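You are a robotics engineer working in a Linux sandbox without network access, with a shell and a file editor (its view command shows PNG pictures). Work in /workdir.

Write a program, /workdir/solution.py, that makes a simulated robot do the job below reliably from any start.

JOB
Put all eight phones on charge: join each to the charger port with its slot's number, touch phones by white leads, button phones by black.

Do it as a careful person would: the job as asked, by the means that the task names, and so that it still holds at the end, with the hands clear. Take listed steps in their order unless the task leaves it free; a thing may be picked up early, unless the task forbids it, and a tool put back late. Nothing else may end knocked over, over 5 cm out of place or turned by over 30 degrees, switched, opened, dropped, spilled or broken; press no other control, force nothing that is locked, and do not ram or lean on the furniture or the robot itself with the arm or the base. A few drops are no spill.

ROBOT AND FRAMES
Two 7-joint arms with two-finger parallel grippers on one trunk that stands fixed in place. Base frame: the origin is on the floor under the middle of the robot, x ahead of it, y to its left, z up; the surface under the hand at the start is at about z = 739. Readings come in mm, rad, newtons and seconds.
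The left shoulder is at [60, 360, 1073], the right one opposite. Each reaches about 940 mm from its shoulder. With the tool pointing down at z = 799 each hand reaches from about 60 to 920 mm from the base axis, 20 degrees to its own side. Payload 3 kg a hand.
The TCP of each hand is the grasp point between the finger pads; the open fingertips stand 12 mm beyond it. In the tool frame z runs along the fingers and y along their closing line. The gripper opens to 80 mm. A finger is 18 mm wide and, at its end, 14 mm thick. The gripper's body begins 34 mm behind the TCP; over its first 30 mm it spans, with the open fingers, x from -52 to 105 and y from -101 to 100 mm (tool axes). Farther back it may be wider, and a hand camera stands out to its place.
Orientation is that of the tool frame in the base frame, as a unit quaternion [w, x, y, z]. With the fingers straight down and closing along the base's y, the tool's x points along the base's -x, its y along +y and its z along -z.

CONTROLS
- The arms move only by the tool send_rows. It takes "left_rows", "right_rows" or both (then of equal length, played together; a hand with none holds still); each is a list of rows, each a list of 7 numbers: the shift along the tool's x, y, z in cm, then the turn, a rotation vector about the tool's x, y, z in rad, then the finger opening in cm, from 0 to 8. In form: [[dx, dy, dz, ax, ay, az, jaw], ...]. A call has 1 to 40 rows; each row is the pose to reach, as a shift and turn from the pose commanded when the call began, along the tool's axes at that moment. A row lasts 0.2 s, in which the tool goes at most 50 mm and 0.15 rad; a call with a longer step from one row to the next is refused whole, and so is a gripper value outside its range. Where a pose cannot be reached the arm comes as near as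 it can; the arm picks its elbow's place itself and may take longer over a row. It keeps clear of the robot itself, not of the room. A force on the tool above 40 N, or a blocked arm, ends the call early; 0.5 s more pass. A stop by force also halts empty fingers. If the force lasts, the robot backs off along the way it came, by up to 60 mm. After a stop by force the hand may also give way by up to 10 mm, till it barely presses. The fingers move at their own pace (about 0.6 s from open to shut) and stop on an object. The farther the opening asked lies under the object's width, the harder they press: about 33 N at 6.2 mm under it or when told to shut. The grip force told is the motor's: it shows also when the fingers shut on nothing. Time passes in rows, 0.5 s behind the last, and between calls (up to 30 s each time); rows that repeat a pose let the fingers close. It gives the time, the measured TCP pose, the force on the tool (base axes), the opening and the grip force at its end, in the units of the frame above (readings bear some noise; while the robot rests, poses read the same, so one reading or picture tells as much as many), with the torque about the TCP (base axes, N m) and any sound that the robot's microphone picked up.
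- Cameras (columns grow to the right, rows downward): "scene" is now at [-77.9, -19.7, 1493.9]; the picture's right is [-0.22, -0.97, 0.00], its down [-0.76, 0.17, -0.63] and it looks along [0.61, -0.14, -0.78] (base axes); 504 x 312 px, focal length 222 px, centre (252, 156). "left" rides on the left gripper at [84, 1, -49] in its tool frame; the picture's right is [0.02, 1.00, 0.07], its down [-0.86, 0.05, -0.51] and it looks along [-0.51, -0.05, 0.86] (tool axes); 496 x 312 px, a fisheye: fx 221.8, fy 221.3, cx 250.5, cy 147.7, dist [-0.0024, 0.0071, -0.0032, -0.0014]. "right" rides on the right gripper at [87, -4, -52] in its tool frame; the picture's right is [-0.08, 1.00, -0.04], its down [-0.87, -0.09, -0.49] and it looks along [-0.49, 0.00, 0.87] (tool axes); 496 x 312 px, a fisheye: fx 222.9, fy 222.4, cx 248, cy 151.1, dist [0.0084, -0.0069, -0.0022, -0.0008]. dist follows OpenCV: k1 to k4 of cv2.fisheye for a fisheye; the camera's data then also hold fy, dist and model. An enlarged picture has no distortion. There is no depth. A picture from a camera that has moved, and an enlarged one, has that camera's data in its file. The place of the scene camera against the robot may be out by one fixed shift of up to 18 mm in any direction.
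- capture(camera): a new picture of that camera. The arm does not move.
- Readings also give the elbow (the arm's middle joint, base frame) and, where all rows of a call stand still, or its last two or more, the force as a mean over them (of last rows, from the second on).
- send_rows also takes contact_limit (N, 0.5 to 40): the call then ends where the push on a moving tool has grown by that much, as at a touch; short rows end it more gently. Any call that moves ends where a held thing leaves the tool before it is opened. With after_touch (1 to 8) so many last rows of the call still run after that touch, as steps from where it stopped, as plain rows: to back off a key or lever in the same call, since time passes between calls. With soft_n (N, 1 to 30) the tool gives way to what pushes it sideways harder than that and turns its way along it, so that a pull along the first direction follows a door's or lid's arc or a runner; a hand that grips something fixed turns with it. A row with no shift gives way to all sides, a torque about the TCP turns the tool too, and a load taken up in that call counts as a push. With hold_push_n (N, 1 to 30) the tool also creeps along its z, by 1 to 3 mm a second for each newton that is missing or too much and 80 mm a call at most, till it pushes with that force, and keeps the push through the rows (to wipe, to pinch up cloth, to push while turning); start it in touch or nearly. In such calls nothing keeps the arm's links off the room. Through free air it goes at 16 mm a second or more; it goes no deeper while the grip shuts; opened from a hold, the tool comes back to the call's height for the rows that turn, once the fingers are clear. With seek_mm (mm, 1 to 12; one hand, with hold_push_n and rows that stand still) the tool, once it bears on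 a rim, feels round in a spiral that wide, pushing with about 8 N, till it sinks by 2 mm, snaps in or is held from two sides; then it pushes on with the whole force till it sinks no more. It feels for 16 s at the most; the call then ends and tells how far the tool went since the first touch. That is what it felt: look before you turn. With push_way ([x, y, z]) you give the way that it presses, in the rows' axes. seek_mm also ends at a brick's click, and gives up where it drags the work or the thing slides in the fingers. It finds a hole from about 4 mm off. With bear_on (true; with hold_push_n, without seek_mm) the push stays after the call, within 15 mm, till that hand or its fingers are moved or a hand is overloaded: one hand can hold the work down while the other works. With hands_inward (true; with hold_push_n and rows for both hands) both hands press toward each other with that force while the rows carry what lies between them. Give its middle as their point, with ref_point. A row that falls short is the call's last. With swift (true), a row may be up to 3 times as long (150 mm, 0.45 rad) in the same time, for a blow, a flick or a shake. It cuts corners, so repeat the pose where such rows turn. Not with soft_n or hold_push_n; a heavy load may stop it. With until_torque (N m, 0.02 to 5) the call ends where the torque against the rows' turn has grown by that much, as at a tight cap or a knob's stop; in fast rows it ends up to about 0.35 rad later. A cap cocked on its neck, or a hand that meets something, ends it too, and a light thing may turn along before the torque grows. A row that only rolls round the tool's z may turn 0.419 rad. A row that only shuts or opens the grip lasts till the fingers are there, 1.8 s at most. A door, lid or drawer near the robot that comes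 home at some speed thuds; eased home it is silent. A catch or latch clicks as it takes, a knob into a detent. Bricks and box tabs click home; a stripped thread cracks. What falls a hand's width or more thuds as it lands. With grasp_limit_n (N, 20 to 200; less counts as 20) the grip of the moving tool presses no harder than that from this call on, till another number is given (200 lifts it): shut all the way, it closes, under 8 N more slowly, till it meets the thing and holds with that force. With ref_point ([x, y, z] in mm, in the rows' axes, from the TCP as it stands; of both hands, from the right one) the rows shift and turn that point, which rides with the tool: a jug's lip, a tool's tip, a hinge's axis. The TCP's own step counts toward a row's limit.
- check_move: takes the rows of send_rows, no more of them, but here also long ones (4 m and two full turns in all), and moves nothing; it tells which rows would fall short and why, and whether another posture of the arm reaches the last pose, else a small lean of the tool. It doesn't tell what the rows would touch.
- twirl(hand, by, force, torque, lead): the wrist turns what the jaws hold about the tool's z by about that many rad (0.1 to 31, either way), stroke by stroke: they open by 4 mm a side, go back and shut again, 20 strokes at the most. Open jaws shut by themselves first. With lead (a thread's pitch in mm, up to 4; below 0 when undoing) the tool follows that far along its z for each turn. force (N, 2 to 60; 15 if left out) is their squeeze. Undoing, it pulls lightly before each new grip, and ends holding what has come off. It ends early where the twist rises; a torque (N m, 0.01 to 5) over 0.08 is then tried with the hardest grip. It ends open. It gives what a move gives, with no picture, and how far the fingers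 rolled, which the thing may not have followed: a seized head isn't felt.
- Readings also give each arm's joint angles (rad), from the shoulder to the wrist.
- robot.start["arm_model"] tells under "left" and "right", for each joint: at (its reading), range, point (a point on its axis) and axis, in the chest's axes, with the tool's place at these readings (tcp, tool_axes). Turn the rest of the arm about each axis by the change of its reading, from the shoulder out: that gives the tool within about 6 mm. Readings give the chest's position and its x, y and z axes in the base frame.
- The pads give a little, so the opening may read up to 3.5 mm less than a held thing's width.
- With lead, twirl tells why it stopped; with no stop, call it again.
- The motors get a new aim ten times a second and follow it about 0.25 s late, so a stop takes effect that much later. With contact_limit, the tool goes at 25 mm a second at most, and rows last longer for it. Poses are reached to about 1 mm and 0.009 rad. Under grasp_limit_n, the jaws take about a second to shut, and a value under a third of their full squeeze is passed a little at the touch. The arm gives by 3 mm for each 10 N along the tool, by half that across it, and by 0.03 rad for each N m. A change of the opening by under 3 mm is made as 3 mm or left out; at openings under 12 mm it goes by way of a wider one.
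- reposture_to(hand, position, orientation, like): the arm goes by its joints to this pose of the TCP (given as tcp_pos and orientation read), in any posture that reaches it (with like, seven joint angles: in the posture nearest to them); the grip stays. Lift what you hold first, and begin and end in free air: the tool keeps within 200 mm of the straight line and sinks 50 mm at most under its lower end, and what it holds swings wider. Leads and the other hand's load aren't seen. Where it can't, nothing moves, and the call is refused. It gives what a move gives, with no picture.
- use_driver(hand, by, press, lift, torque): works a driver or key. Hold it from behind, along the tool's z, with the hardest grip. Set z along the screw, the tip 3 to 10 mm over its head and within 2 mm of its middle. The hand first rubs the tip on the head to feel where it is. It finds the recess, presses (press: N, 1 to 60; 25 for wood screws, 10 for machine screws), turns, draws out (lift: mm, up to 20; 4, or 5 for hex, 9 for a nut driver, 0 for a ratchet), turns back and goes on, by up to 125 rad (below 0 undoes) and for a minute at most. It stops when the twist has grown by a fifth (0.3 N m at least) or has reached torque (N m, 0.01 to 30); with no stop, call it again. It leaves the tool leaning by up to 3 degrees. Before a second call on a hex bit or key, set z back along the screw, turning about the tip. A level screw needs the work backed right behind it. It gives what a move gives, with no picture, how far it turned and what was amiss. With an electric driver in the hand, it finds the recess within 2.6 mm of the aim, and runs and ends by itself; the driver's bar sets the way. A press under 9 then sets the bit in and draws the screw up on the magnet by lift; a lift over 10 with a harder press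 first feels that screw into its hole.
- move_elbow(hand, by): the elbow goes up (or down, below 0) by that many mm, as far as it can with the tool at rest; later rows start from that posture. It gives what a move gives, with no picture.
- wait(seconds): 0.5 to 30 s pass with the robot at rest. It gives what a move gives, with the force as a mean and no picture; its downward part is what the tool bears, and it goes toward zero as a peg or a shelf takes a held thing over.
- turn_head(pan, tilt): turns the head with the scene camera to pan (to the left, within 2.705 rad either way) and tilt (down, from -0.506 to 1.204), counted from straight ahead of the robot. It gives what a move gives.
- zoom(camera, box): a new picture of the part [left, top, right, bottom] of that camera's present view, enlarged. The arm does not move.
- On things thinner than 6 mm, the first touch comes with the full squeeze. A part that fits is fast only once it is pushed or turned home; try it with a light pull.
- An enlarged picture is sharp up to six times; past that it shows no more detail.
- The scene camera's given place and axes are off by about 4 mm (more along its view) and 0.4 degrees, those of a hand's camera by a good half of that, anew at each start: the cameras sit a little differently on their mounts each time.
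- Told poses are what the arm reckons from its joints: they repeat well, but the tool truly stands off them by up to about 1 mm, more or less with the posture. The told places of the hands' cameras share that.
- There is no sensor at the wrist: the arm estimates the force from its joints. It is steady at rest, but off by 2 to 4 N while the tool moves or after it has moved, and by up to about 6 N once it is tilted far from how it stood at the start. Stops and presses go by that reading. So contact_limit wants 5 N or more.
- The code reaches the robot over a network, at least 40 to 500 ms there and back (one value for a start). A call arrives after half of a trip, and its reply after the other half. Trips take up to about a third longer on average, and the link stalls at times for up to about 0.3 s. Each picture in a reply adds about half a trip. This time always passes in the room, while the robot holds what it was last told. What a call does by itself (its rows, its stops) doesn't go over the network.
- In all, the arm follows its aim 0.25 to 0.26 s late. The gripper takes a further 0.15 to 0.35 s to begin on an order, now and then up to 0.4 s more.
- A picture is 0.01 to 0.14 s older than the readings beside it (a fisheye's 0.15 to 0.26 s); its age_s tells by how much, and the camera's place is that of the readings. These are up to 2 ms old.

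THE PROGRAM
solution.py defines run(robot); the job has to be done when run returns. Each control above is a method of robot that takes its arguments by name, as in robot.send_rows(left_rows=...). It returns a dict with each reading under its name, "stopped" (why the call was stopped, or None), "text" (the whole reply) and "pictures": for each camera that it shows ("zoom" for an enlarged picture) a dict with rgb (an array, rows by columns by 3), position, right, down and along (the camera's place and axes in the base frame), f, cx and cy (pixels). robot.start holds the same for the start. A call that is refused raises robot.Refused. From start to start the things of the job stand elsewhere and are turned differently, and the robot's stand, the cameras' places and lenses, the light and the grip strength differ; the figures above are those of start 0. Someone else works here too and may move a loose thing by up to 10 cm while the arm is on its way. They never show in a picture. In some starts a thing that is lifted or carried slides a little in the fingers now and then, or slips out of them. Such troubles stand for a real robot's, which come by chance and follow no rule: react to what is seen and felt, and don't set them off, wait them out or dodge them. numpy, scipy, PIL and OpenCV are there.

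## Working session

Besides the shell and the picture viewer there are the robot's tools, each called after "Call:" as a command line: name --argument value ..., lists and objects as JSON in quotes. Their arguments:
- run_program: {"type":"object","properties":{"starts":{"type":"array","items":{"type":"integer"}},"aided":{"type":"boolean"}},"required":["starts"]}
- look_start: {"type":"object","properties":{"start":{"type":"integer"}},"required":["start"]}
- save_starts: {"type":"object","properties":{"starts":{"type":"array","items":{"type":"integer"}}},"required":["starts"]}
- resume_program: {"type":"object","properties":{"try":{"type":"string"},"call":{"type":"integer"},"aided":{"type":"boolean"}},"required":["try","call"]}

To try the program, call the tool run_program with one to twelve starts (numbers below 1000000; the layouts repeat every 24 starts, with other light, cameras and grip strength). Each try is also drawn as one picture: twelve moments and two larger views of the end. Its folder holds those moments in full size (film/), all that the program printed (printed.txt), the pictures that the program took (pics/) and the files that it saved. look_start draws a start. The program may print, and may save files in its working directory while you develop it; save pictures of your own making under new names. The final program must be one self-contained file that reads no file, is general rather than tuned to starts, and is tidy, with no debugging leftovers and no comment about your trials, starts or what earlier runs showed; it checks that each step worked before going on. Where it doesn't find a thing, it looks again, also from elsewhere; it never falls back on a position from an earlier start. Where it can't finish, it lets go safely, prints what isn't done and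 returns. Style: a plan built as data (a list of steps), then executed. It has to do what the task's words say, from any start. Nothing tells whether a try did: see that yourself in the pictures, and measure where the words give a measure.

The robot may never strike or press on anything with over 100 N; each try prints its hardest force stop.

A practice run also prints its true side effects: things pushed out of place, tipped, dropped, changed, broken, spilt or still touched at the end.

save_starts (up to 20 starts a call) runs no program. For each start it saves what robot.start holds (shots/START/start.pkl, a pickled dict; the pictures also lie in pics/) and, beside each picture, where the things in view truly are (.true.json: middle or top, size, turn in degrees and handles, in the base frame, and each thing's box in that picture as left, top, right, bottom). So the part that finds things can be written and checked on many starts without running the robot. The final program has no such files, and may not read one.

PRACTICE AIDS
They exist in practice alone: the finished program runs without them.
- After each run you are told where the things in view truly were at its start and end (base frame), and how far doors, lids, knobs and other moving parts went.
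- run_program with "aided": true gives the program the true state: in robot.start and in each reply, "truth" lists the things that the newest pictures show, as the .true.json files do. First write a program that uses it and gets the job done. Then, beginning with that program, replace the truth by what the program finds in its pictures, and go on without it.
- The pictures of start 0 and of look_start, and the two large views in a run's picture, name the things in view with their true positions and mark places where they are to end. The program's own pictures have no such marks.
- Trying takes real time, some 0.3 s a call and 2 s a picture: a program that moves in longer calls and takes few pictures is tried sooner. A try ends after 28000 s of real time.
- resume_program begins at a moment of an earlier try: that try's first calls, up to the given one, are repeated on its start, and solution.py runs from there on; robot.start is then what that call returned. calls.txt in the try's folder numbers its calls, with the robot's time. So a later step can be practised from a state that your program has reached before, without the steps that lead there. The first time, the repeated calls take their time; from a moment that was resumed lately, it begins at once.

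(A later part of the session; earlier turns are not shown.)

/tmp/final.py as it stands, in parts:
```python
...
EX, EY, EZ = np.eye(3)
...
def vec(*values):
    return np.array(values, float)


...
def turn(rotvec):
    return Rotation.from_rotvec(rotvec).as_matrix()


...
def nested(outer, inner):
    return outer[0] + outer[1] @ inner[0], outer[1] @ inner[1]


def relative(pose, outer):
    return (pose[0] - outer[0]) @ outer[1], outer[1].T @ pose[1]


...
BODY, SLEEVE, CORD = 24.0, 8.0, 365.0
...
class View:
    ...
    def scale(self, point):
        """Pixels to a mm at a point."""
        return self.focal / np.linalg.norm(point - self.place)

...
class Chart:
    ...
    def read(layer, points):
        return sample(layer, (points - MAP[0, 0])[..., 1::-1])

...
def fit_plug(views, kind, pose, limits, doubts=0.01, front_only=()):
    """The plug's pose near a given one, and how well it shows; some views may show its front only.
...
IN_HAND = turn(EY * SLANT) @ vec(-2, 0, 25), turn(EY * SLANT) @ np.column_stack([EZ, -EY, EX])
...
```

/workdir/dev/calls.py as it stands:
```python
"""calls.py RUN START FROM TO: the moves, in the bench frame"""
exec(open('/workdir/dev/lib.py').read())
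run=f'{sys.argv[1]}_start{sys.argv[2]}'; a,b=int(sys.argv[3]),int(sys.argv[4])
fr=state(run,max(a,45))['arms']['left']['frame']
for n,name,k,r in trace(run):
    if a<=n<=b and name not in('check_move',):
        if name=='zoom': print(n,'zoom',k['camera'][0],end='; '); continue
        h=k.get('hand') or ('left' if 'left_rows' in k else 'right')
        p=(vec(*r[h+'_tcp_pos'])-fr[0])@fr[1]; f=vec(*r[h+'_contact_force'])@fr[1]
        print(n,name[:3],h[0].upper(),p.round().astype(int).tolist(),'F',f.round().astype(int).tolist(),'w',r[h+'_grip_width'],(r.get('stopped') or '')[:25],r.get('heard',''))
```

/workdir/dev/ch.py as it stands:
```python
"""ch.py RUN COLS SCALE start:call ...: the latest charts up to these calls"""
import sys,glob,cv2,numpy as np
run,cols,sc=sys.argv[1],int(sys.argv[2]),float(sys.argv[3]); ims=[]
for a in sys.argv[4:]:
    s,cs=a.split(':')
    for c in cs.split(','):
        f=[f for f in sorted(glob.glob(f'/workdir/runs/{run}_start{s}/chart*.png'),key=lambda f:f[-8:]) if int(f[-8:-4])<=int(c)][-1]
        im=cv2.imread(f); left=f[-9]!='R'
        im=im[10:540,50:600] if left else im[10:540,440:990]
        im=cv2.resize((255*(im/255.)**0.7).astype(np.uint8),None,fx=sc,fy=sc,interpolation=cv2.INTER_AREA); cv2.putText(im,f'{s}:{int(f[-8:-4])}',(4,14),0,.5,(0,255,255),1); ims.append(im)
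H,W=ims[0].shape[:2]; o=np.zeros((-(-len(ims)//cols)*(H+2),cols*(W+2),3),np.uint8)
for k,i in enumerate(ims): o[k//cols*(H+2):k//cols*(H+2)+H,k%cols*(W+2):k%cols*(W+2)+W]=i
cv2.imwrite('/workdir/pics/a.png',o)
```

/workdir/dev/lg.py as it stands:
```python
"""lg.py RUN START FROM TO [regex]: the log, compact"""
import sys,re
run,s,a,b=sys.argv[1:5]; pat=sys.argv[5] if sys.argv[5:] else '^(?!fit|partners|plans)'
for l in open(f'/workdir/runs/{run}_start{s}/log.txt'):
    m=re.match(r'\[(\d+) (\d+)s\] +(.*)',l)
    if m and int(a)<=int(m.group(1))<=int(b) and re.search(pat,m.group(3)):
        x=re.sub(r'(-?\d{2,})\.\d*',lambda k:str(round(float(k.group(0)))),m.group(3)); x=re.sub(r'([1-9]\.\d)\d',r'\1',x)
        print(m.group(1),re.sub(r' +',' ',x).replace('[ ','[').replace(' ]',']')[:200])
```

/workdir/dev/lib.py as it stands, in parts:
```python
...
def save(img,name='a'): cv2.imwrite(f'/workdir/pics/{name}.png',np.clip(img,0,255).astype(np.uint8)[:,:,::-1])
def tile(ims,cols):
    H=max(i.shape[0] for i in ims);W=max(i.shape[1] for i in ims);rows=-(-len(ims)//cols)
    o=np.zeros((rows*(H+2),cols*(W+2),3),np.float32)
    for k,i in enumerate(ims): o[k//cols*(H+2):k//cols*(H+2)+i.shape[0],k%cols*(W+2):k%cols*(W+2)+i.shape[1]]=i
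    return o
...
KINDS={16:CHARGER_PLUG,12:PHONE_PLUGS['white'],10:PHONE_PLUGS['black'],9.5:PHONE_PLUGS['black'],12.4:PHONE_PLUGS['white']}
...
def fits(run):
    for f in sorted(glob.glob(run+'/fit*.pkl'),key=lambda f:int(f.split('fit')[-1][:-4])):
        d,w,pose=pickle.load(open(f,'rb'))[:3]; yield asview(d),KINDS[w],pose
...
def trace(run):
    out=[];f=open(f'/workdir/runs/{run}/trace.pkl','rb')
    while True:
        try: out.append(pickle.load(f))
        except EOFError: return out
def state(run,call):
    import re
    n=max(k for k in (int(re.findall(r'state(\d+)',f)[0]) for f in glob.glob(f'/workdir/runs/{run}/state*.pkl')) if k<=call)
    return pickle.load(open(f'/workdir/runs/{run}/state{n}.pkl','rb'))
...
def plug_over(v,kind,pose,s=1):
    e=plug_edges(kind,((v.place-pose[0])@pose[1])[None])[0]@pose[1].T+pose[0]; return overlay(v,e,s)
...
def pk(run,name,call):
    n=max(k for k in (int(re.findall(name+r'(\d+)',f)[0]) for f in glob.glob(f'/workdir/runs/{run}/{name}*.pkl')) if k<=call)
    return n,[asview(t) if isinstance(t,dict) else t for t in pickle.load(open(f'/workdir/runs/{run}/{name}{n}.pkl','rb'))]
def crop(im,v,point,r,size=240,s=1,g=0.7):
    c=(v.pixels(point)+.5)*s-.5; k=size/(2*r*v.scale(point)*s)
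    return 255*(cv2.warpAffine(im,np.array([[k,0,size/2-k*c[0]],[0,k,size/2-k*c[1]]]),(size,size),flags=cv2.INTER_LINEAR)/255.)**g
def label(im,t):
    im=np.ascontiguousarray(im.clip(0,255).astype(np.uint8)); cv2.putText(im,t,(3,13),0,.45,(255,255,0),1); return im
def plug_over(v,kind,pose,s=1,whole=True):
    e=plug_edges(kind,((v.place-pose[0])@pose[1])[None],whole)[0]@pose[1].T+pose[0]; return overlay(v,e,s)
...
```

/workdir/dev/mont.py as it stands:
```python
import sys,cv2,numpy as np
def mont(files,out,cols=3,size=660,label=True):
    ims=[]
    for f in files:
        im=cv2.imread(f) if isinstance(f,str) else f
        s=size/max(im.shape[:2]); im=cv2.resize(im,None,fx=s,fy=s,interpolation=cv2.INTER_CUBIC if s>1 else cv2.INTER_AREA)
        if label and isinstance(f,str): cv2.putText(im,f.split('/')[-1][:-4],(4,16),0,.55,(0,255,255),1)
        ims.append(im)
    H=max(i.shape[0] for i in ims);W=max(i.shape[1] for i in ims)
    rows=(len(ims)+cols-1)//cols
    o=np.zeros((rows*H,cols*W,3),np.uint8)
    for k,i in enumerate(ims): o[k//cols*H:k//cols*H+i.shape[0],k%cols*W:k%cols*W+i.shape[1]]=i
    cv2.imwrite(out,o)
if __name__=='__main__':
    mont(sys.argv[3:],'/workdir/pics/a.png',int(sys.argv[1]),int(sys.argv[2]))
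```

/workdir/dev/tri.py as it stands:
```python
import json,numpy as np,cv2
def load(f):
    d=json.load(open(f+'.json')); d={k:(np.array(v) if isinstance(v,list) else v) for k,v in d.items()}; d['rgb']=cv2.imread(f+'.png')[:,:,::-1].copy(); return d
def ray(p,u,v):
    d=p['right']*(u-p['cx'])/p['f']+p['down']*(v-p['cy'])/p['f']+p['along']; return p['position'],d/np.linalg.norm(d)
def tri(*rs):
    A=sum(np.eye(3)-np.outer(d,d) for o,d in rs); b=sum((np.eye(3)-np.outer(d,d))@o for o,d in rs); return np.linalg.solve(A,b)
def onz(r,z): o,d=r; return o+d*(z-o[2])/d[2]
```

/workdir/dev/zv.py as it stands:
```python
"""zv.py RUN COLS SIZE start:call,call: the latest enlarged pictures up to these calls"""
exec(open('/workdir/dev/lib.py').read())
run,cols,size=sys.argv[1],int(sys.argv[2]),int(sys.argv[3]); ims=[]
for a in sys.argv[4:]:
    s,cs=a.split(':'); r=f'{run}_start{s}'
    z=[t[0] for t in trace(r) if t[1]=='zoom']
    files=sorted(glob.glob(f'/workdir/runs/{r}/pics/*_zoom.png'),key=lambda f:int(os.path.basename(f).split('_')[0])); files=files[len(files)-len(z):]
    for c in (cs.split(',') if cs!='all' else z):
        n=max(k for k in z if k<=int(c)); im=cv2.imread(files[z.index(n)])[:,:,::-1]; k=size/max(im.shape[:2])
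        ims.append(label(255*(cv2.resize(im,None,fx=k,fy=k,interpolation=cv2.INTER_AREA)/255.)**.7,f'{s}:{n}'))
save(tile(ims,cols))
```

View /workdir/pics/a.png

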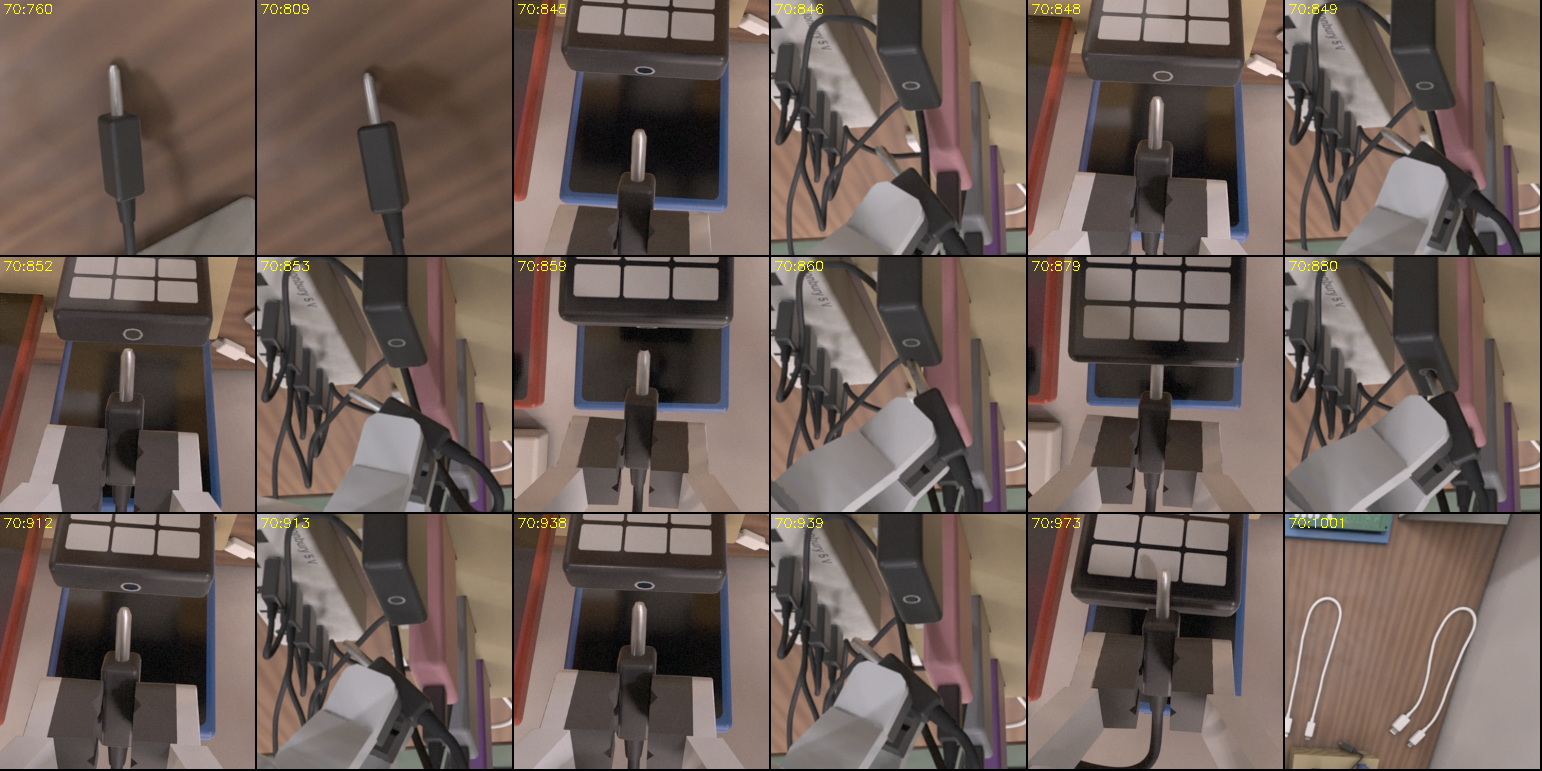

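```bash
cd /workdir && cat > dev/sv.py <<'EOF'
"""sv.py RUN COLS SIZE R start:call,call [raw]: sights with overlays"""
exec(open('/workdir/dev/lib.py').read())
run,cols,size,R=sys.argv[1],int(sys.argv[2]),int(sys.argv[3]),float(sys.argv[4]); ims=[]; mode=sys.argv.pop() if ':' not in sys.argv[-1] else ''
for a in sys.argv[5:]:
    s,cs=a.split(':')
    for c in cs.split(','):
        n,d=pk(f'{run}_start{s}','fit',int(c)); *views,w,found,pose,lim=d; k=KINDS[w]
        for v in views[(mode=='side'):]:
            mid=found[0]-3*found[1][:,0]; sc=max(1,size/(2*R*v.scale(mid)))
            v.picture=dict(v.picture,rgb=v.picture['rgb'].clip(0,255).astype(np.uint8))
            im=cv2.resize(v.picture['rgb'],None,fx=sc,fy=sc,interpolation=cv2.INTER_CUBIC) if mode=='raw' else plug_over(v,k,found,sc,v is views[0])
            ims.append(label(crop(im,v,mid,R,size,sc),f'{s}:{n}'))
save(tile(ims,cols))
EOF
python dev/lg.py 035 70 840 862 fit; python dev/calls.py 035 70 814 844 | cut -c1-60 | awk 'NR<3 || (NR>8 && NR<22)'; python dev/sv.py 035 4 380 28 70:845,848,852,859
```

```text
846 fit 845 9.5 0.67 [-4.6 -0.78 0.] [0. 0. 1.4]
846 fit 845 9.5 0.72 [2.0 0.18 3.0] [0. 13 -0.32]
849 fit 848 9.5 0.75 [0.14 -0.11 0.] [0. 0. -0.11]
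849 fit 848 9.5 0.74 [-0.34 0.04 -0.59] [-0. 6.9 0.11]
853 fit 852 9.5 0.69 [-2.4 0.96 0.] [0. 0. -3.0]
853 fit 852 9.5 0.71 [1.6 0.12 -0.14] [-0. 8.8 -0.86]
857 fit 856 9.5 0.69 [-5.7 -0.71 0.] [0. 0. 2.1]
857 fit 856 9.5 0.67 [-0.52 -0.45 -0.07] [-0. -14 0.06]
860 fit 859 9.5 0.68 [1.5 0.07 0.] [0. 0. -0.48]
860 fit 859 9.5 0.62 [-1.6 -0.03 0.41] [-0. -1.3 0.01]
814 sen L [-113, 146, 14] F [0, 1, -1] w 8.9  
815 sen L [-114, 146, 113] F [2, 2, -1] w 8.9  
822 rep L [-119, 162, 230] F [-1, 0, 1] w 8.9  
823 rep R [-126, 24, 259] F [4, -4, -3] w 24.1  
824 rep R [-125, 89, 226] F [4, -3, -2] w 24.1  
826 sen R [-125, 89, 226] F [4, -3, -2] w 24.1  
827 sen R [-103, 141, 243] F [4, -3, -4] w 24.1  
828 sen R [-103, 141, 243] F [4, -3, -3] w 8.1  
829 sen L [-119, 161, 230] F [-1, 0, 2] w 18.9  
830 sen L [-102, 228, 245] F [-1, 2, 3] w 18.9  
831 rep L [-180, 731, 458] F [0, -1, -1] w 18.9  
832 rep L [-233, 882, 446] F [0, 2, 0] w 18.9  
833 rep R [-126, 88, 226] F [5, -2, -3] w 8.1  
834 rep R [-124, 110, 227] F [4, -2, -1] w 8.1  
835 rep R [-122, 133, 229] F [2, -1, -1] w 8.1  
```

View /workdir/pics/a.png

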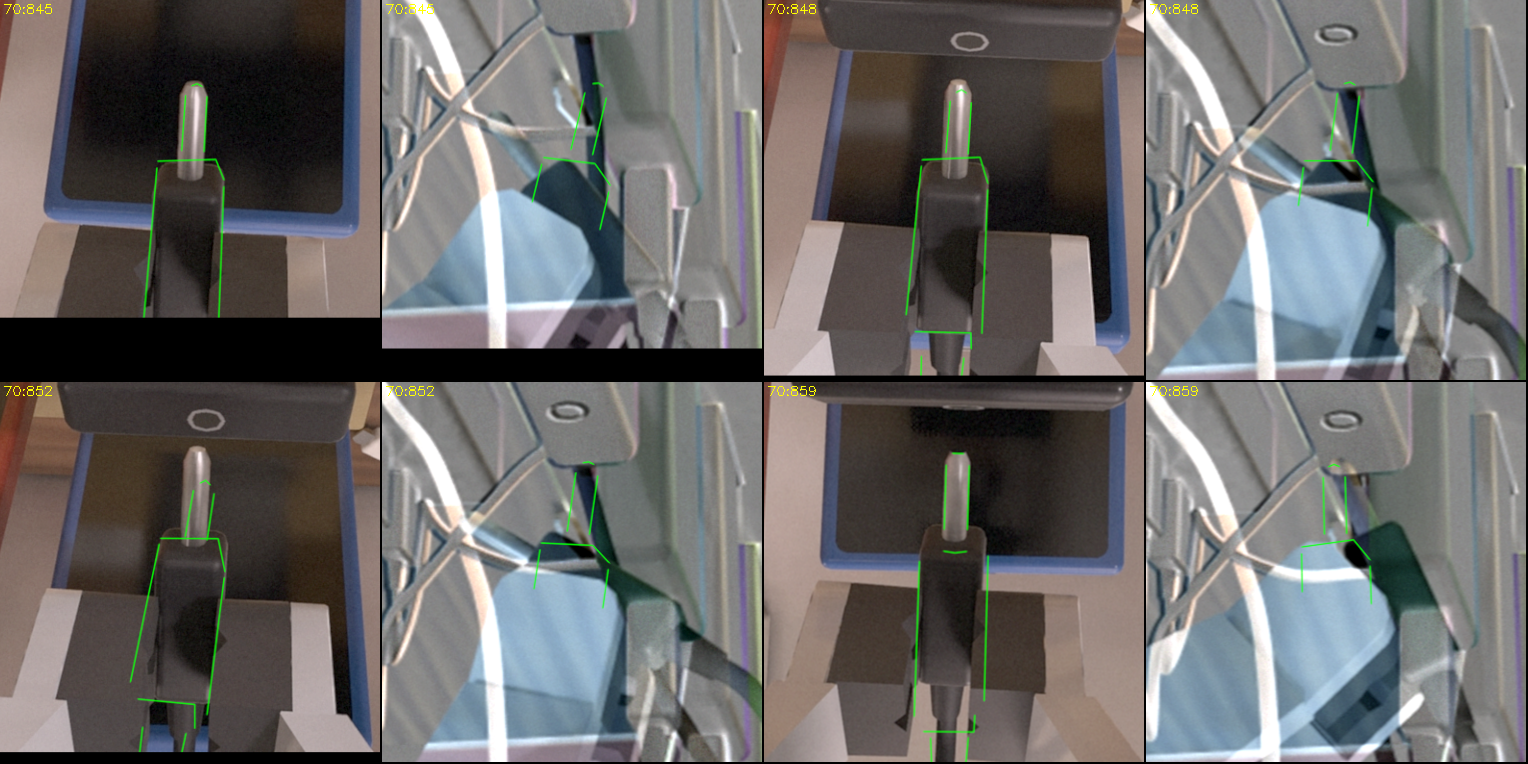

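```bash
cd /workdir && python dev/lg.py 035 64 545 872 '^(lies|closed|offered|probe|no snap|RESIGHT|ASKEW|SETB|HEARD|PUT|FORCE)' | cut -c1-90 | awk 'NR<22 || NR>40'; python dev/zv.py 035 6 255 64:560,596,597,599,600,612,613,622,623,625,626,850
```

```text
549 lies black 9.5 0.97 is 9.5 0.29 0.50 [-84 113 5.1] [128 19 17]
554 closed left 9.5 8.7 31 [1.4 1.9 -0.2]
562 offered [-120 125 230] 8.7 [-0.48 0.67 1.1 2.1 0.67 1. -1.1]
568 closed right 9.5 8.8 31 [-0.76 0.52 0.1]
592 probe (0, 0) 4.9 [-0.09 -0.11 1.] [-0.26 -0.17 -4.9]
607 no snap, sunk 21 21 [-0.25 0.11 -21]
617 RESIGHT [0. 0. 0.]
620 RESIGHT [2.2 -1.0 2.4]
623 RESIGHT [0. 0. 0.]
629 probe (0, 0) 5.5 [-0.19 -1.0 -0.1] [-0.18 0.17 -5.5]
647 no snap, sunk 17 17 [-0.55 0.41 -17]
654 ASKEW [90 45 144] 0.36
661 RESIGHT [0. 0. 0.]
664 RESIGHT [0. 0. 0.]
667 RESIGHT [2.7 -0.54 7.4]
673 probe (1.3, 0) 4.2 [0.01 -0.1 0.8] [0.79 -0.11 -4.2]
690 no snap, sunk 15 15 [0.97 -0.25 -15]
700 RESIGHT [0. 0. 0.]
703 RESIGHT [0. 0. 0.]
706 RESIGHT [0. 0. 0.]
712 probe (-1.3, 0) 4.4 [-0.23 -0.63 0.4] [-1.0 -0.21 -4.4]
```

View /workdir/pics/a.png

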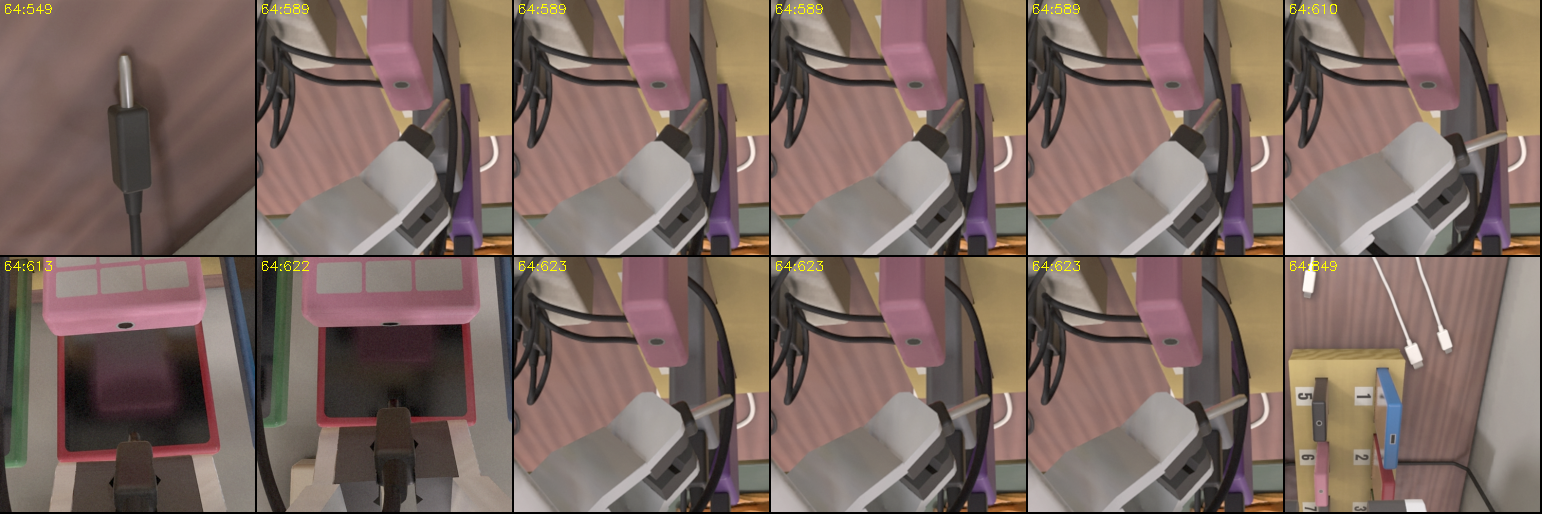

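```bash
cd /workdir && python dev/lg.py 035 64 545 592 'fit'; python dev/sv.py 035 4 380 28 64:585,588; cat > /tmp/a.py <<'EOF'
import re,glob,collections
for f in sorted(glob.glob('/workdir/runs/035_start*/log.txt')):
    s=f.split('start')[1][:2]; L=open(f).read().split('\n'); out=[]
    for i,l in enumerate(L):
        if '] lies' in l: lie=l
        if '] watch' in l:
            n=lambda x:[float(t) for t in re.findall(r'-?\d+\.\d*',x)]
            a=n(lie)[-6:]; fits=[n(x) for x in L[i:i+12] if ' fit ' in x][:4]
            tot=fits[1][-2]+(fits[3][-2] if len(fits)>3 else 0)
            if abs(a[4])>9 or abs(tot)>6: out.append(f"{l.split()[0][1:]}:{lie.split()[4][:2]} z{a[2]:.0f} p{a[4]:.0f}>{tot:.0f}")
    print(s,'; '.join(out))
EOF
python /tmp/a.py
```

```text
549 fit 547 16 0.28 [0.39 -0.97 -1.1] [-10 3.0 4.5]
549 fit 547 16 0.29 [-0.08 0.7 -0.18] [-0.95 -0.37 0.7]
549 fit 547 9.5 0.43 [0.85 -1.3 -0.6] [85 0.85 9.0]
549 fit 547 9.5 0.50 [-0.25 0.02 0.77] [1.7 11 -1.5]
586 fit 585 9.5 0.71 [-2.4 1.6 0.] [0. 0. -1.7]
586 fit 585 9.5 0.68 [-0.05 -0.22 -3.5] [0. -9.6 0.14]
589 fit 588 9.5 0.71 [1.2 -0.47 0.] [0. 0. -0.32]
589 fit 588 9.5 0.59 [0.32 -0.01 -0.09] [-0. -1.9 -0.06]
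50 477:16 z3 p16>-3; 700:16 z5 p11>-6; 953:12 z3 p12>-4; 1256:16 z6 p10>-7; 1502:16 z5 p14>-5
56 900:9. z5 p13>-7; 1171:16 z5 p15>-4; 1261:12 z2 p12>-0; 1950:16 z3 p20>2; 2323:12 z6 p24>-5
62 490:16 z4 p14>-4; 572:9. z5 p19>-1; 1175:16 z6 p14>-1; 1254:12 z1 p24>4; 1386:16 z1 p14>1; 1469:12 z7 p-0>-9
63 146:16 z2 p11>-1; 617:9. z5 p19>-1; 1010:12 z2 p9>-0; 1095:16 z5 p4>8; 1312:16 z3 p13>0; 1397:12 z5 p5>-9
64 502:16 z4 p11>-3; 582:9. z5 p19>-12; 967:9. z5 p10>-10; 1346:12 z4 p17>1; 1544:12 z5 p11>-7; 1683:16 z5 p12>0; 1896:16 z2 p18>2
65 498:16 z1 p15>3; 1253:12 z2 p5>-8; 1387:16 z4 p13>-2; 1639:16 z4 p15>-2; 1726:12 z6 p4>-6
66 
67 111:16 z4 p-5>-12; 704:16 z2 p11>-1; 957:12 z1 p13>-4; 1141:12 z2 p1>-6; 1291:16 z4 p13>-1; 1372:12 z6 p-0>-6; 1536:16 z4 p16>1
68 634:16 z4 p13>-0; 851:16 z5 p1>-7; 1470:12 z3 p1>-6; 1687:12 z6 p2>-7; 1820:16 z5 p16>-2
69 570:16 z5 p10>-2; 654:9. z4 p16>-1; 864:9. z5 p3>-12; 1212:12 z4 p0>-11; 1573:16 z2 p13>-1; 1654:12 z4 p4>-7
70 490:16 z1 p22>4; 577:9. z4 p20>-0; 712:16 z2 p18>3; 842:9. z9 p-2>20; 1643:12 z1 p16>1; 1753:16 z1 p0>14; 2028:16 z2 p11>0; 2256:16 z3 p12>2
71 522:16 z4 p11>4; 606:9. z3 p15>8; 817:9. z6 p20>1; 981:16 z3 p16>0; 1426:16 z4 p15>5; 1671:16 z4 p14>0
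```

View /workdir/pics/a.png

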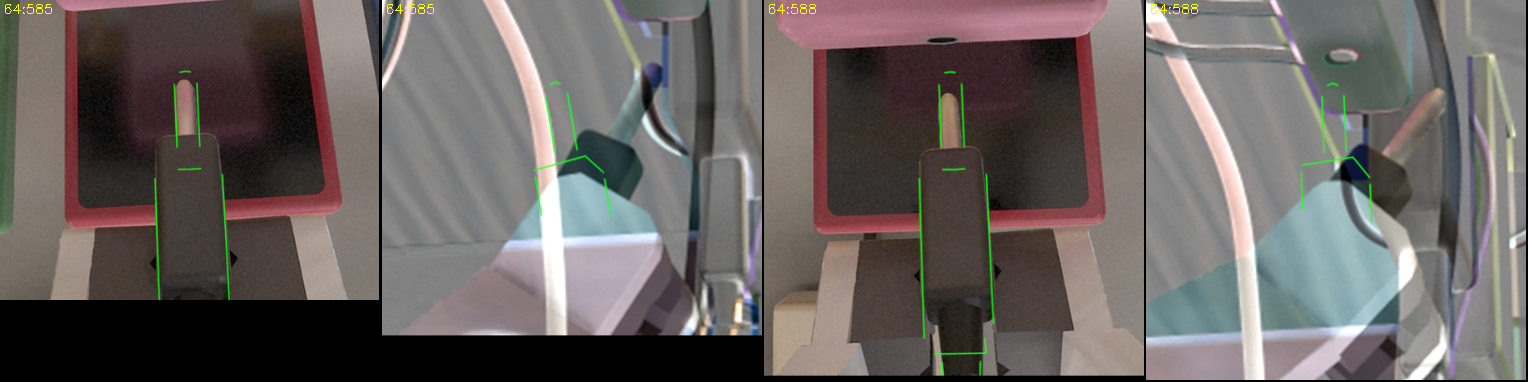

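```bash
cd /workdir && cat > dev/t_hyp.py <<'EOF'
exec(open('/workdir/dev/lib.py').read())
import multiprocessing as mp
cv2.setNumThreads(1)
note=lambda *a:None
def cases(run):
    out=[]
    for f in sorted(glob.glob(f'/workdir/runs/{run}_start*/log.txt')):
        r=f.split('/')[-2]; L=open(f).read().split('\n'); tr=trace(r)
        for i,l in enumerate(L):
            if '] watch' in l:
                c=int([x for x in L[i:i+12] if ' fit ' in x][0].split()[3])
                rep=[t[3] for t in tr if t[0]<c and 'right_rows' in t[2]][-1]; fr=state(r,c)['arms']['right']['frame']
                T=Rotation.from_quat(np.roll(rep['right_orientation'],-1)).as_matrix()
                out.append((r,c,((vec(*rep['right_tcp_pos'])-fr[0])@fr[1],fr[1].T@T),rep['right_grip_width']))
    return out
def one(case):
    r,c,hand,op=case; n,d=pk(r,'fit',c); own,side,w,found,pose,lim=d; kind=KINDS[w]; res=[]; t0=time.time()
    nominal=nested(hand,IN_HAND)
    for tilt in (0,0.3,-0.3,0.6,-0.6):
        pose=nested(nominal,(BODY/2*(turn(EY*tilt)[:,0]-EX),turn(EY*tilt)))
        pose,s1=fit_plug([own],kind,pose,vec(11,3.5,0,0.84*(op>kind.width),0,0.1),vec(5,1,1,1,1,3)/100)
        pose,s=fit_plug([own,side],kind,pose,vec(1.5,0.3,12,0,0.25,0.01),vec(1,1,15,1,5,1)/100,[side])
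        rel=relative(pose,nominal); mid=rel[0]-BODY/2*rel[1][:,0]+BODY/2*EX
        res.append((s,np.degrees(np.arctan2(-rel[1][2,0],rel[1][0,0])),mid,pose))
    return r,c,w,res,found,time.time()-t0
if __name__=='__main__':
    cs=cases('035'); pickle.dump(cs,open('/tmp/cases.pkl','wb'))
    with mp.Pool(2) as p: out=p.map(one,cs,4)
    pickle.dump(out,open('/tmp/hyp.pkl','wb'))
EOF
export OMP_NUM_THREADS=1 OPENBLAS_NUM_THREADS=1; time timeout 570 python dev/t_hyp.py; cat > /tmp/a.py <<'EOF'
import pickle,numpy as np
np.set_printoptions(precision=1,suppress=True,linewidth=170)
out=pickle.load(open('/tmp/hyp.pkl','rb')); print(len(out),np.mean([o[-1] for o in out]))
for w in (16,12.5,9.5): print(w,np.percentile([o[3][0][0] for o in out if o[2]==w],[0,5,25,50,100]).round(2).tolist())
rows=[]
for r,c,w,res,found,t in out:
    alt=[x for x in res[1:] if abs(x[1]-res[0][1])>5]
    if alt:
        b=max(alt,key=lambda x:x[0]); rows.append((b[0]-res[0][0],r[-2:],c,w,res[0][0],res[0][1],res[0][2],b[1],b[2]))
for x in sorted(rows,key=lambda x:-x[0])[:22]: print(*[f'{v:.2f}' if isinstance(v,(float,np.floating)) else v for v in x])
EOF
python /tmp/a.py
```

```text
194 2.7233170885400675
16 [0.67, 0.71, 0.77, 0.83, 0.91]
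12.5 [0.55, 0.65, 0.71, 0.74, 0.83]
9.5 [0.69, 0.73, 0.82, 0.86, 0.92]
0.16 64 585 9.50 0.69 -2.05 [-0.5  2.2 -7.6] 27.23 [1.5 1.3 4.3]
0.12 71 820 9.50 0.71 0.60 [ 2.8 -0.5 -2.3] 14.70 [ 2.4 -0.3  0.1]
0.09 70 493 16 0.72 9.45 [-0.6 -0.8 -0.4] 18.32 [ 0.5 -1.1  1.9]
0.06 50 956 12.50 0.74 -1.08 [-0.6 -0.7 -1.2] -22.46 [ 1.8 -0.4 -9.8]
0.05 71 1216 16 0.73 0.07 [ 0.5  0.  -2. ] -21.17 [ 3.4  0.2 -4.1]
0.04 67 1375 12.50 0.72 1.17 [-0.3  0.3  1. ] -16.85 [ 0.9  0.1 -7.4]
0.03 62 1687 12.50 0.70 2.46 [0.7 0.9 1.9] 8.07 [0.8 0.8 3.5]
0.02 62 1389 16 0.67 -1.17 [ 2.4  1.3 -4.1] 19.29 [1.3 0.6 2.2]
0.02 65 1642 16 0.83 -2.29 [ 0.3  0.2 -1. ] -13.29 [ 0.7  0.1 -0.1]
0.01 63 1315 16 0.77 -3.90 [ 1.3 -0.6 -1.1] -14.69 [ 1.8 -0.5 -1.7]
0.01 65 201 9.50 0.84 -7.67 [ 1.2  0.  -2.9] -19.17 [ 1.5  0.2 -4.3]
0.01 70 845 9.50 0.71 -0.96 [-2.1 -0.4 -5.3] 13.12 [-2.2 -0.4 -3. ]
0.01 65 1729 12.50 0.74 0.95 [1.3 0.2 0.3] -6.53 [ 1.9 -0.1 -1.7]
0.00 67 1294 16 0.75 0.41 [ 1.3 -0.6 -1.3] -9.72 [ 0.6 -0.5  0.6]
0.00 70 2112 12.50 0.71 -6.39 [-0.2  0.6 -0.1] -39.49 [ 0.4  0.7 -2.3]
0.00 63 1400 12.50 0.83 -6.47 [ 3.5  0.3 -0.2] -15.63 [ 3.9  0.2 -1.8]
-0.00 71 1512 12.50 0.77 -3.83 [ 0.6  0.4 -1.1] 2.86 [0.6 0.6 0.9]
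-0.00 70 1178 16 0.84 -1.95 [-1.4 -1.8 -1.5] 11.56 [-1.5 -1.7 -1.4]
-0.01 64 1686 16 0.78 2.73 [0.1 1.3 1.3] -16.83 [ 1.5  1.3 -0.9]
-0.01 63 232 9.50 0.83 1.17 [ 2.1 -0.4 -2.6] 11.05 [ 2.3 -0.6  0.6]
-0.01 70 190 9.50 0.76 -4.59 [-0.7 -0.1 -1.3] -27.25 [ 1.1  0.2 -4.8]
-0.01 67 1539 16 0.75 1.28 [0.2 0.2 0. ] -11.32 [0.8 0.3 0.2]
real	4m29.261s
user	8m31.078s
sys	0m15.183s
```

```bash
cd /workdir && cat > dev/t_hyp.py <<'EOF'
exec(open('/workdir/dev/lib.py').read())
import multiprocessing as mp
cv2.setNumThreads(1)
note=lambda *a:None
def cases(run):
    out=[]
    for f in sorted(glob.glob(f'/workdir/runs/{run}_start*/log.txt')):
        r=f.split('/')[-2]; L=open(f).read().split('\n'); tr=trace(r)
        for i,l in enumerate(L):
            if '] watch' in l:
                ss=[]
                for x in [x for x in L[i:i+14] if ' fit ' in x][:4:2]:
                    c=int(x.split()[3])
                    rep=[t[3] for t in tr if t[0]<c and 'right_rows' in t[2]][-1]; fr=state(r,c)['arms']['right']['frame']
                    T=Rotation.from_quat(np.roll(rep['right_orientation'],-1)).as_matrix()
                    ss.append((c,((vec(*rep['right_tcp_pos'])-fr[0])@fr[1],fr[1].T@T)))
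                out.append((r,ss,rep['right_grip_width']))
    return out
def views_of(case):
    r,ss,op=case; views=[]
    for c,hand in ss[::-1]:
        n,d=pk(r,'fit',c); own,side,w,found,pose,lim=d
        for v in own,side: v.place,v.axes=relative((v.place,v.axes),hand); views.append(v)
        if len(views)==2: last=relative(found,hand)
    return views,KINDS[w],last
def desc(pose):
    rel=relative(pose,IN_HAND); return np.degrees(np.arctan2(-rel[1][2,0],rel[1][0,0])),rel[0]-BODY/2*rel[1][:,0]+BODY/2*EX
def one(case):
    r,ss,op=case; res=[]; t0=time.time(); views,kind,last=views_of(case)
    for tilt in (0,0.3,-0.3,0.6,-0.6):
        pose=nested(IN_HAND,(BODY/2*(turn(EY*tilt)[:,0]-EX),turn(EY*tilt)))
        pose,s1=fit_plug(views[::2],kind,pose,vec(11,3.5,0,0.84*(op>kind.width),0,0.1),vec(5,1,1,1,1,3)/100)
        pose,s=fit_plug(views,kind,pose,vec(3,0.3,12,0,0.2,0.01),vec(1,1,5,1,2,1)/100,views[1::2])
        res.append((s,*desc(pose),pose))
    return r,ss[0][0],kind.width,res,last,time.time()-t0
if __name__=='__main__':
    cs=cases('035'); pickle.dump(cs,open('/tmp/cases.pkl','wb'))
    with mp.Pool(2) as p: out=p.map(one,cs,4)
    pickle.dump(out,open('/tmp/hyp2.pkl','wb'))
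EOF
export OMP_NUM_THREADS=1 OPENBLAS_NUM_THREADS=1; (python dev/t_hyp.py > /tmp/hyp.log 2>&1 &) ; python dev/lg.py 035 56 1020 1700 '^(plugs|free|front|reach|NOROOM|UNPLUG|SETB|far|CROSS|EARLY)' | cut -c1-130 | head -60
```

```text
1030 plugs [(16, 24, 192, -98, 3, 0.96), (12, 65, 186, -98, 3, 0.93)]
1038 plugs [(16, 24, 193, -98, 40, 0.94), (12, 65, 187, -98, -3, 0.92)]
1047 plugs [(16, 32, -214, 104, -2, 0.97), (12, 72, -204, 105, -3, 0.96)]
1047 UNPLUG
1054 SETBACK the lead's free end could not be taken
1077 plugs [(16, 24, 193, -98, 40, 0.94), (12, 65, 187, -98, -3, 0.92)]
1077 far end [-88 215 0.]
1077 front 16 [24 193 7.4] -98 [(0, -10), (0, -9), (0, -5), (0, -5), (0, 2)]
1080 reach left white 16 [25 204 7.4] -98 hold 11 3.1 -0.45 to [-85 223 15]
1117 plugs [(16, -79, 203, -54, 25, 0.93), (16, -76, 119, -162, 0, 0.73), (12, -46, 411, 31, -20, 0.96)]
1117 far end [-100 189 0.]
1117 front 16 [-79 203 3.8] -54 [(0, 16), (0, 49), (0, 50), (0, 68), (0, 69)]
1121 reach left white 16 [-78 201 3.8] -54 hold -2.0 0 -0.10 to [-98 94 453]
1212 plugs [(16, -73, 126, -150, 16, 0.86), (12, -114, 201, 116, -14, 0.98)]
1220 plugs [(16, -74, 126, -152, 7, 0.83), (12, -114, 201, 112, 2, 0.96)]
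1220 free end [-114 201 6.9] 112 off [-14 12 6.9]
1220 front 12 [-114 201 6.9] 112 [(3, 75), (3, 46), (3, 53), (3, 28), (4, 43)]
1223 reach left white 12 [-114 203 6.9] 112 hold -2.0 0 -0.10 to [-99 82 247]
1293 plugs [(16, -74, 127, -151, 7, 0.9)]
1293 far end [-88 245 0.]
1293 front 16 [-74 127 4.3] -151 [(19, 17), (17, 16), (25, 13), (25, 13), (33, 8)]
1297 reach left white 16 [-64 132 4.3] -151 hold 11 3.1 0 to [-85 221 12]
1333 plugs [(16, -94, 209, -88, 24, 0.86), (12, -82, 318, 106, 11, 0.98)]
1333 far end [-88 245 0.]
1333 front 16 [-94 209 6.1] -88 [(85, 46), (85, 47), (86, 53), (86, 53), (88, 59)]
1338 reach right white 16 [-83 199 6.1] 65 hold 112 0.75 0 to [-115 270 12]
1372 plugs [(16, -111, 263, 146, 14, 0.97), (12, -80, 353, 59, 13, 0.98)]
1372 far end [-115 141 0.]
1372 front 16 [-111 263 6.0] 146 [(72, 92), (76, 73), (71, 93), (71, 49), (69, 80)]
1376 reach right white 16 [-102 256 6.0] 146 hold 11 3.1 0 to [-115 161 12]
1415 plugs [(16, -124, 147, -84, 22, 0.89), (12, -89, 280, 94, 7, 0.98)]
1415 far end [-115 115 0.]
1415 front 16 [-124 147 5.8] -84 [(108, 17), (111, 20), (109, 31), (109, 31), (108, 39)]
1418 reach left white 16 [-106 134 5.8] 78 hold 112 0.75 0 to [-85 90 12]
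1452 plugs [(16, -71, 93, 144, -16, 0.96), (12, -124, 251, 95, -47, 0.9)]
1452 far end [-60 245 0.]
1452 front 16 [-71 93 5.8] 144 [(109, 17), (110, -5), (108, 9), (108, -13), (109, 3)]
1456 reach right white 16 [-140 118 5.8] -116 hold 216 0.00 0 to [-85 170 12]
1479 SETBACK no white lead could be laid ready
1490 plugs [(16, -65, 100, 105, -32, 0.9), (12, -168, 74, -129, -82, 0.96)]
1490 far end [-60 245 0.]
1490 front 16 [-65 100 6.1] 105 [(76, 5), (73, 4), (81, 3), (81, 3), (83, 1)]
1494 reach right white 16 [-120 130 6.1] 56 hold 232 3.1 0 to [-85 170 12]
1530 plugs [(16, -113, 45, 170, -10, 0.89), (12, -44, 211, 36, -1, 0.98)]
1530 far end [-60 245 0.]
1530 front 16 [-113 45 6.4] 170 [(75, 53), (77, -8), (76, 27), (76, -18), (76, 13)]
1533 reach left white 16 [-102 43 6.4] 170 hold 11 0 0 to [-85 41 12]
1571 plugs [(16, -114, 35, 34, 23, 0.92), (12, -134, 235, 128, 33, 0.97)]
1571 far end [-60 245 0.]
1571 front 16 [-114 35 5.5] 34 [(134, 16), (133, 21), (131, 31), (131, 31), (127, 38)]
1573 reach left white 16 [-124 29 5.5] 34 hold 11 3.1 0 to [-50 226 12]
1610 plugs [(16, -53, 219, -94, 7, 0.91), (12, -17, 331, 75, 69, 0.96)]
1610 far end [-60 245 0.]
1610 front 16 [-53 219 7.3] -94 [(33, 12), (33, 15), (34, 26), (34, 26), (37, 36)]
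1613 reach left white 16 [-52 230 7.3] -94 hold 11 0 0 to [0. 226 12]
1649 plugs [(16, -10, 229, -104, 14, 0.93), (12, 26, 337, 76, 30, 0.89)]
1649 far end [-115 219 0.]
1649 front 16 [-9.5 229 7.0] -104 [(58, 1), (57, 5), (60, 17), (60, 17), (62, 27)]
1652 reach left white 16 [-6.8 240 7.0] -104 hold 11 0 0 to [-115 221 12]
1679 SETBACK no white lead could be laid ready
```

```bash
cd /workdir && python dev/ch.py 035 4 0.7 56:935,1025,1070,1295,1335,1375,1415,1690
```

```text
(no output)
```

View /workdir/pics/a.png

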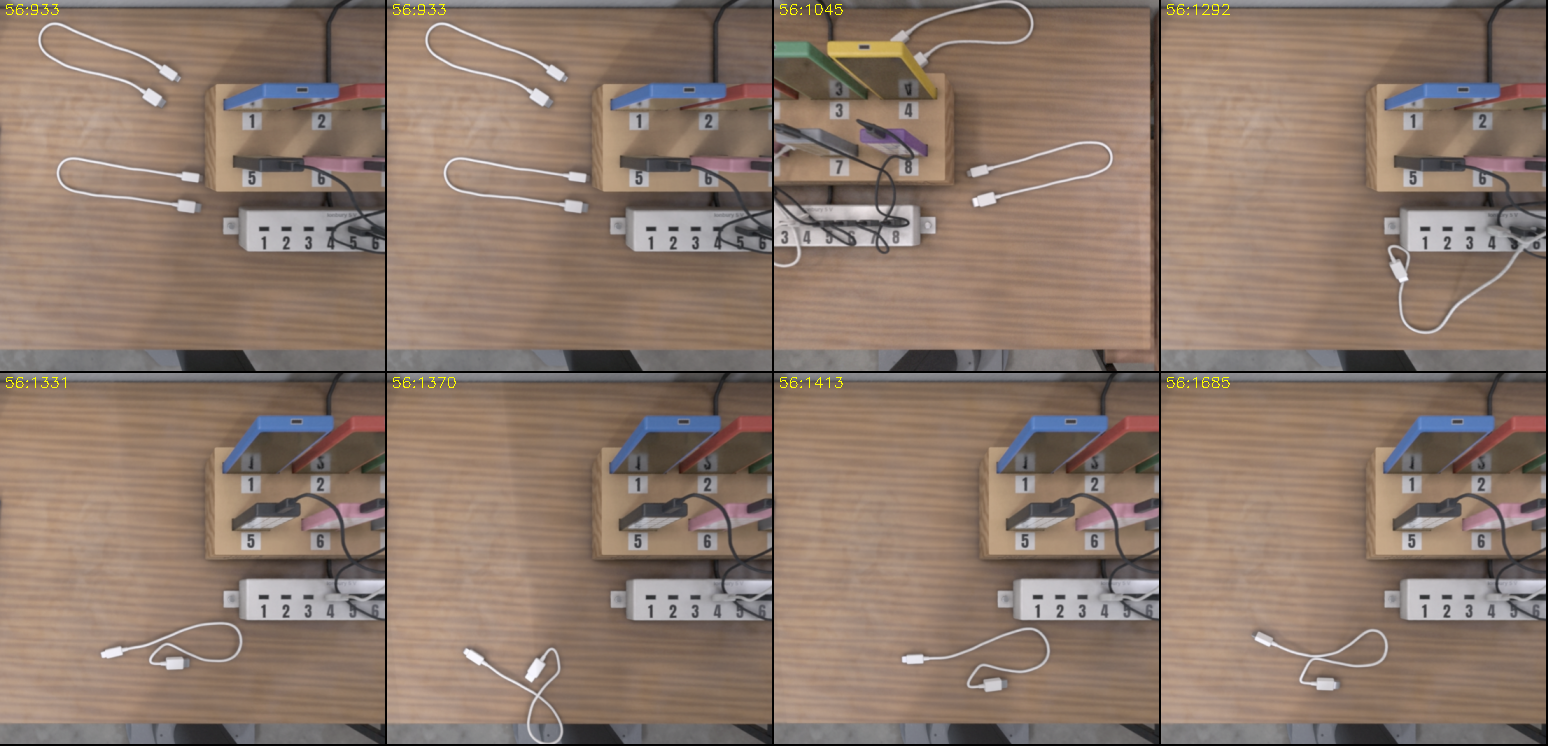

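```bash
cd /workdir && python dev/lg.py 035 56 930 1040 '^(far|reach|identify|AHEAD)' | cut -c1-120; python dev/ch.py 035 2 1 56:1030,1038
```

```text
934 identify white 12 0.96 is 12 0.63 0.70 [208 220 8.] [-125 -7.1 -21]
935 identify white 16 0.94 is 16 0.66 0.42 [24 193 7.5] [-98 -5.0 40]
936 identify white 12 0.92 is 12 0.60 0.66 [65 187 7.4] [-98 -4.7 -3.2]
937 identify white 16 0.90 is 16 0.66 0.45 [174 243 6.9] [-124 -2.0 -33]
937 far end [-88 215 0.]
937 far end [-88 215 0.]
939 reach left white 16 [172 241 6.9] -124 hold -2.5 3.1 0 to [-94 88 455]
1029 identify white 16 0.96 is 16 0.70 0.45 [24 192 7.2] [-98 -3.7 2.5]
1030 identify white 12 0.93 is 12 0.61 0.68 [65 186 6.3] [-98 0.85 3.0]
1037 identify white 16 0.94 is 16 0.66 0.42 [24 193 7.4] [-98 -4.6 40]
1038 identify white 12 0.92 is 12 0.60 0.65 [65 187 7.4] [-98 -4.7 -2.9]
```

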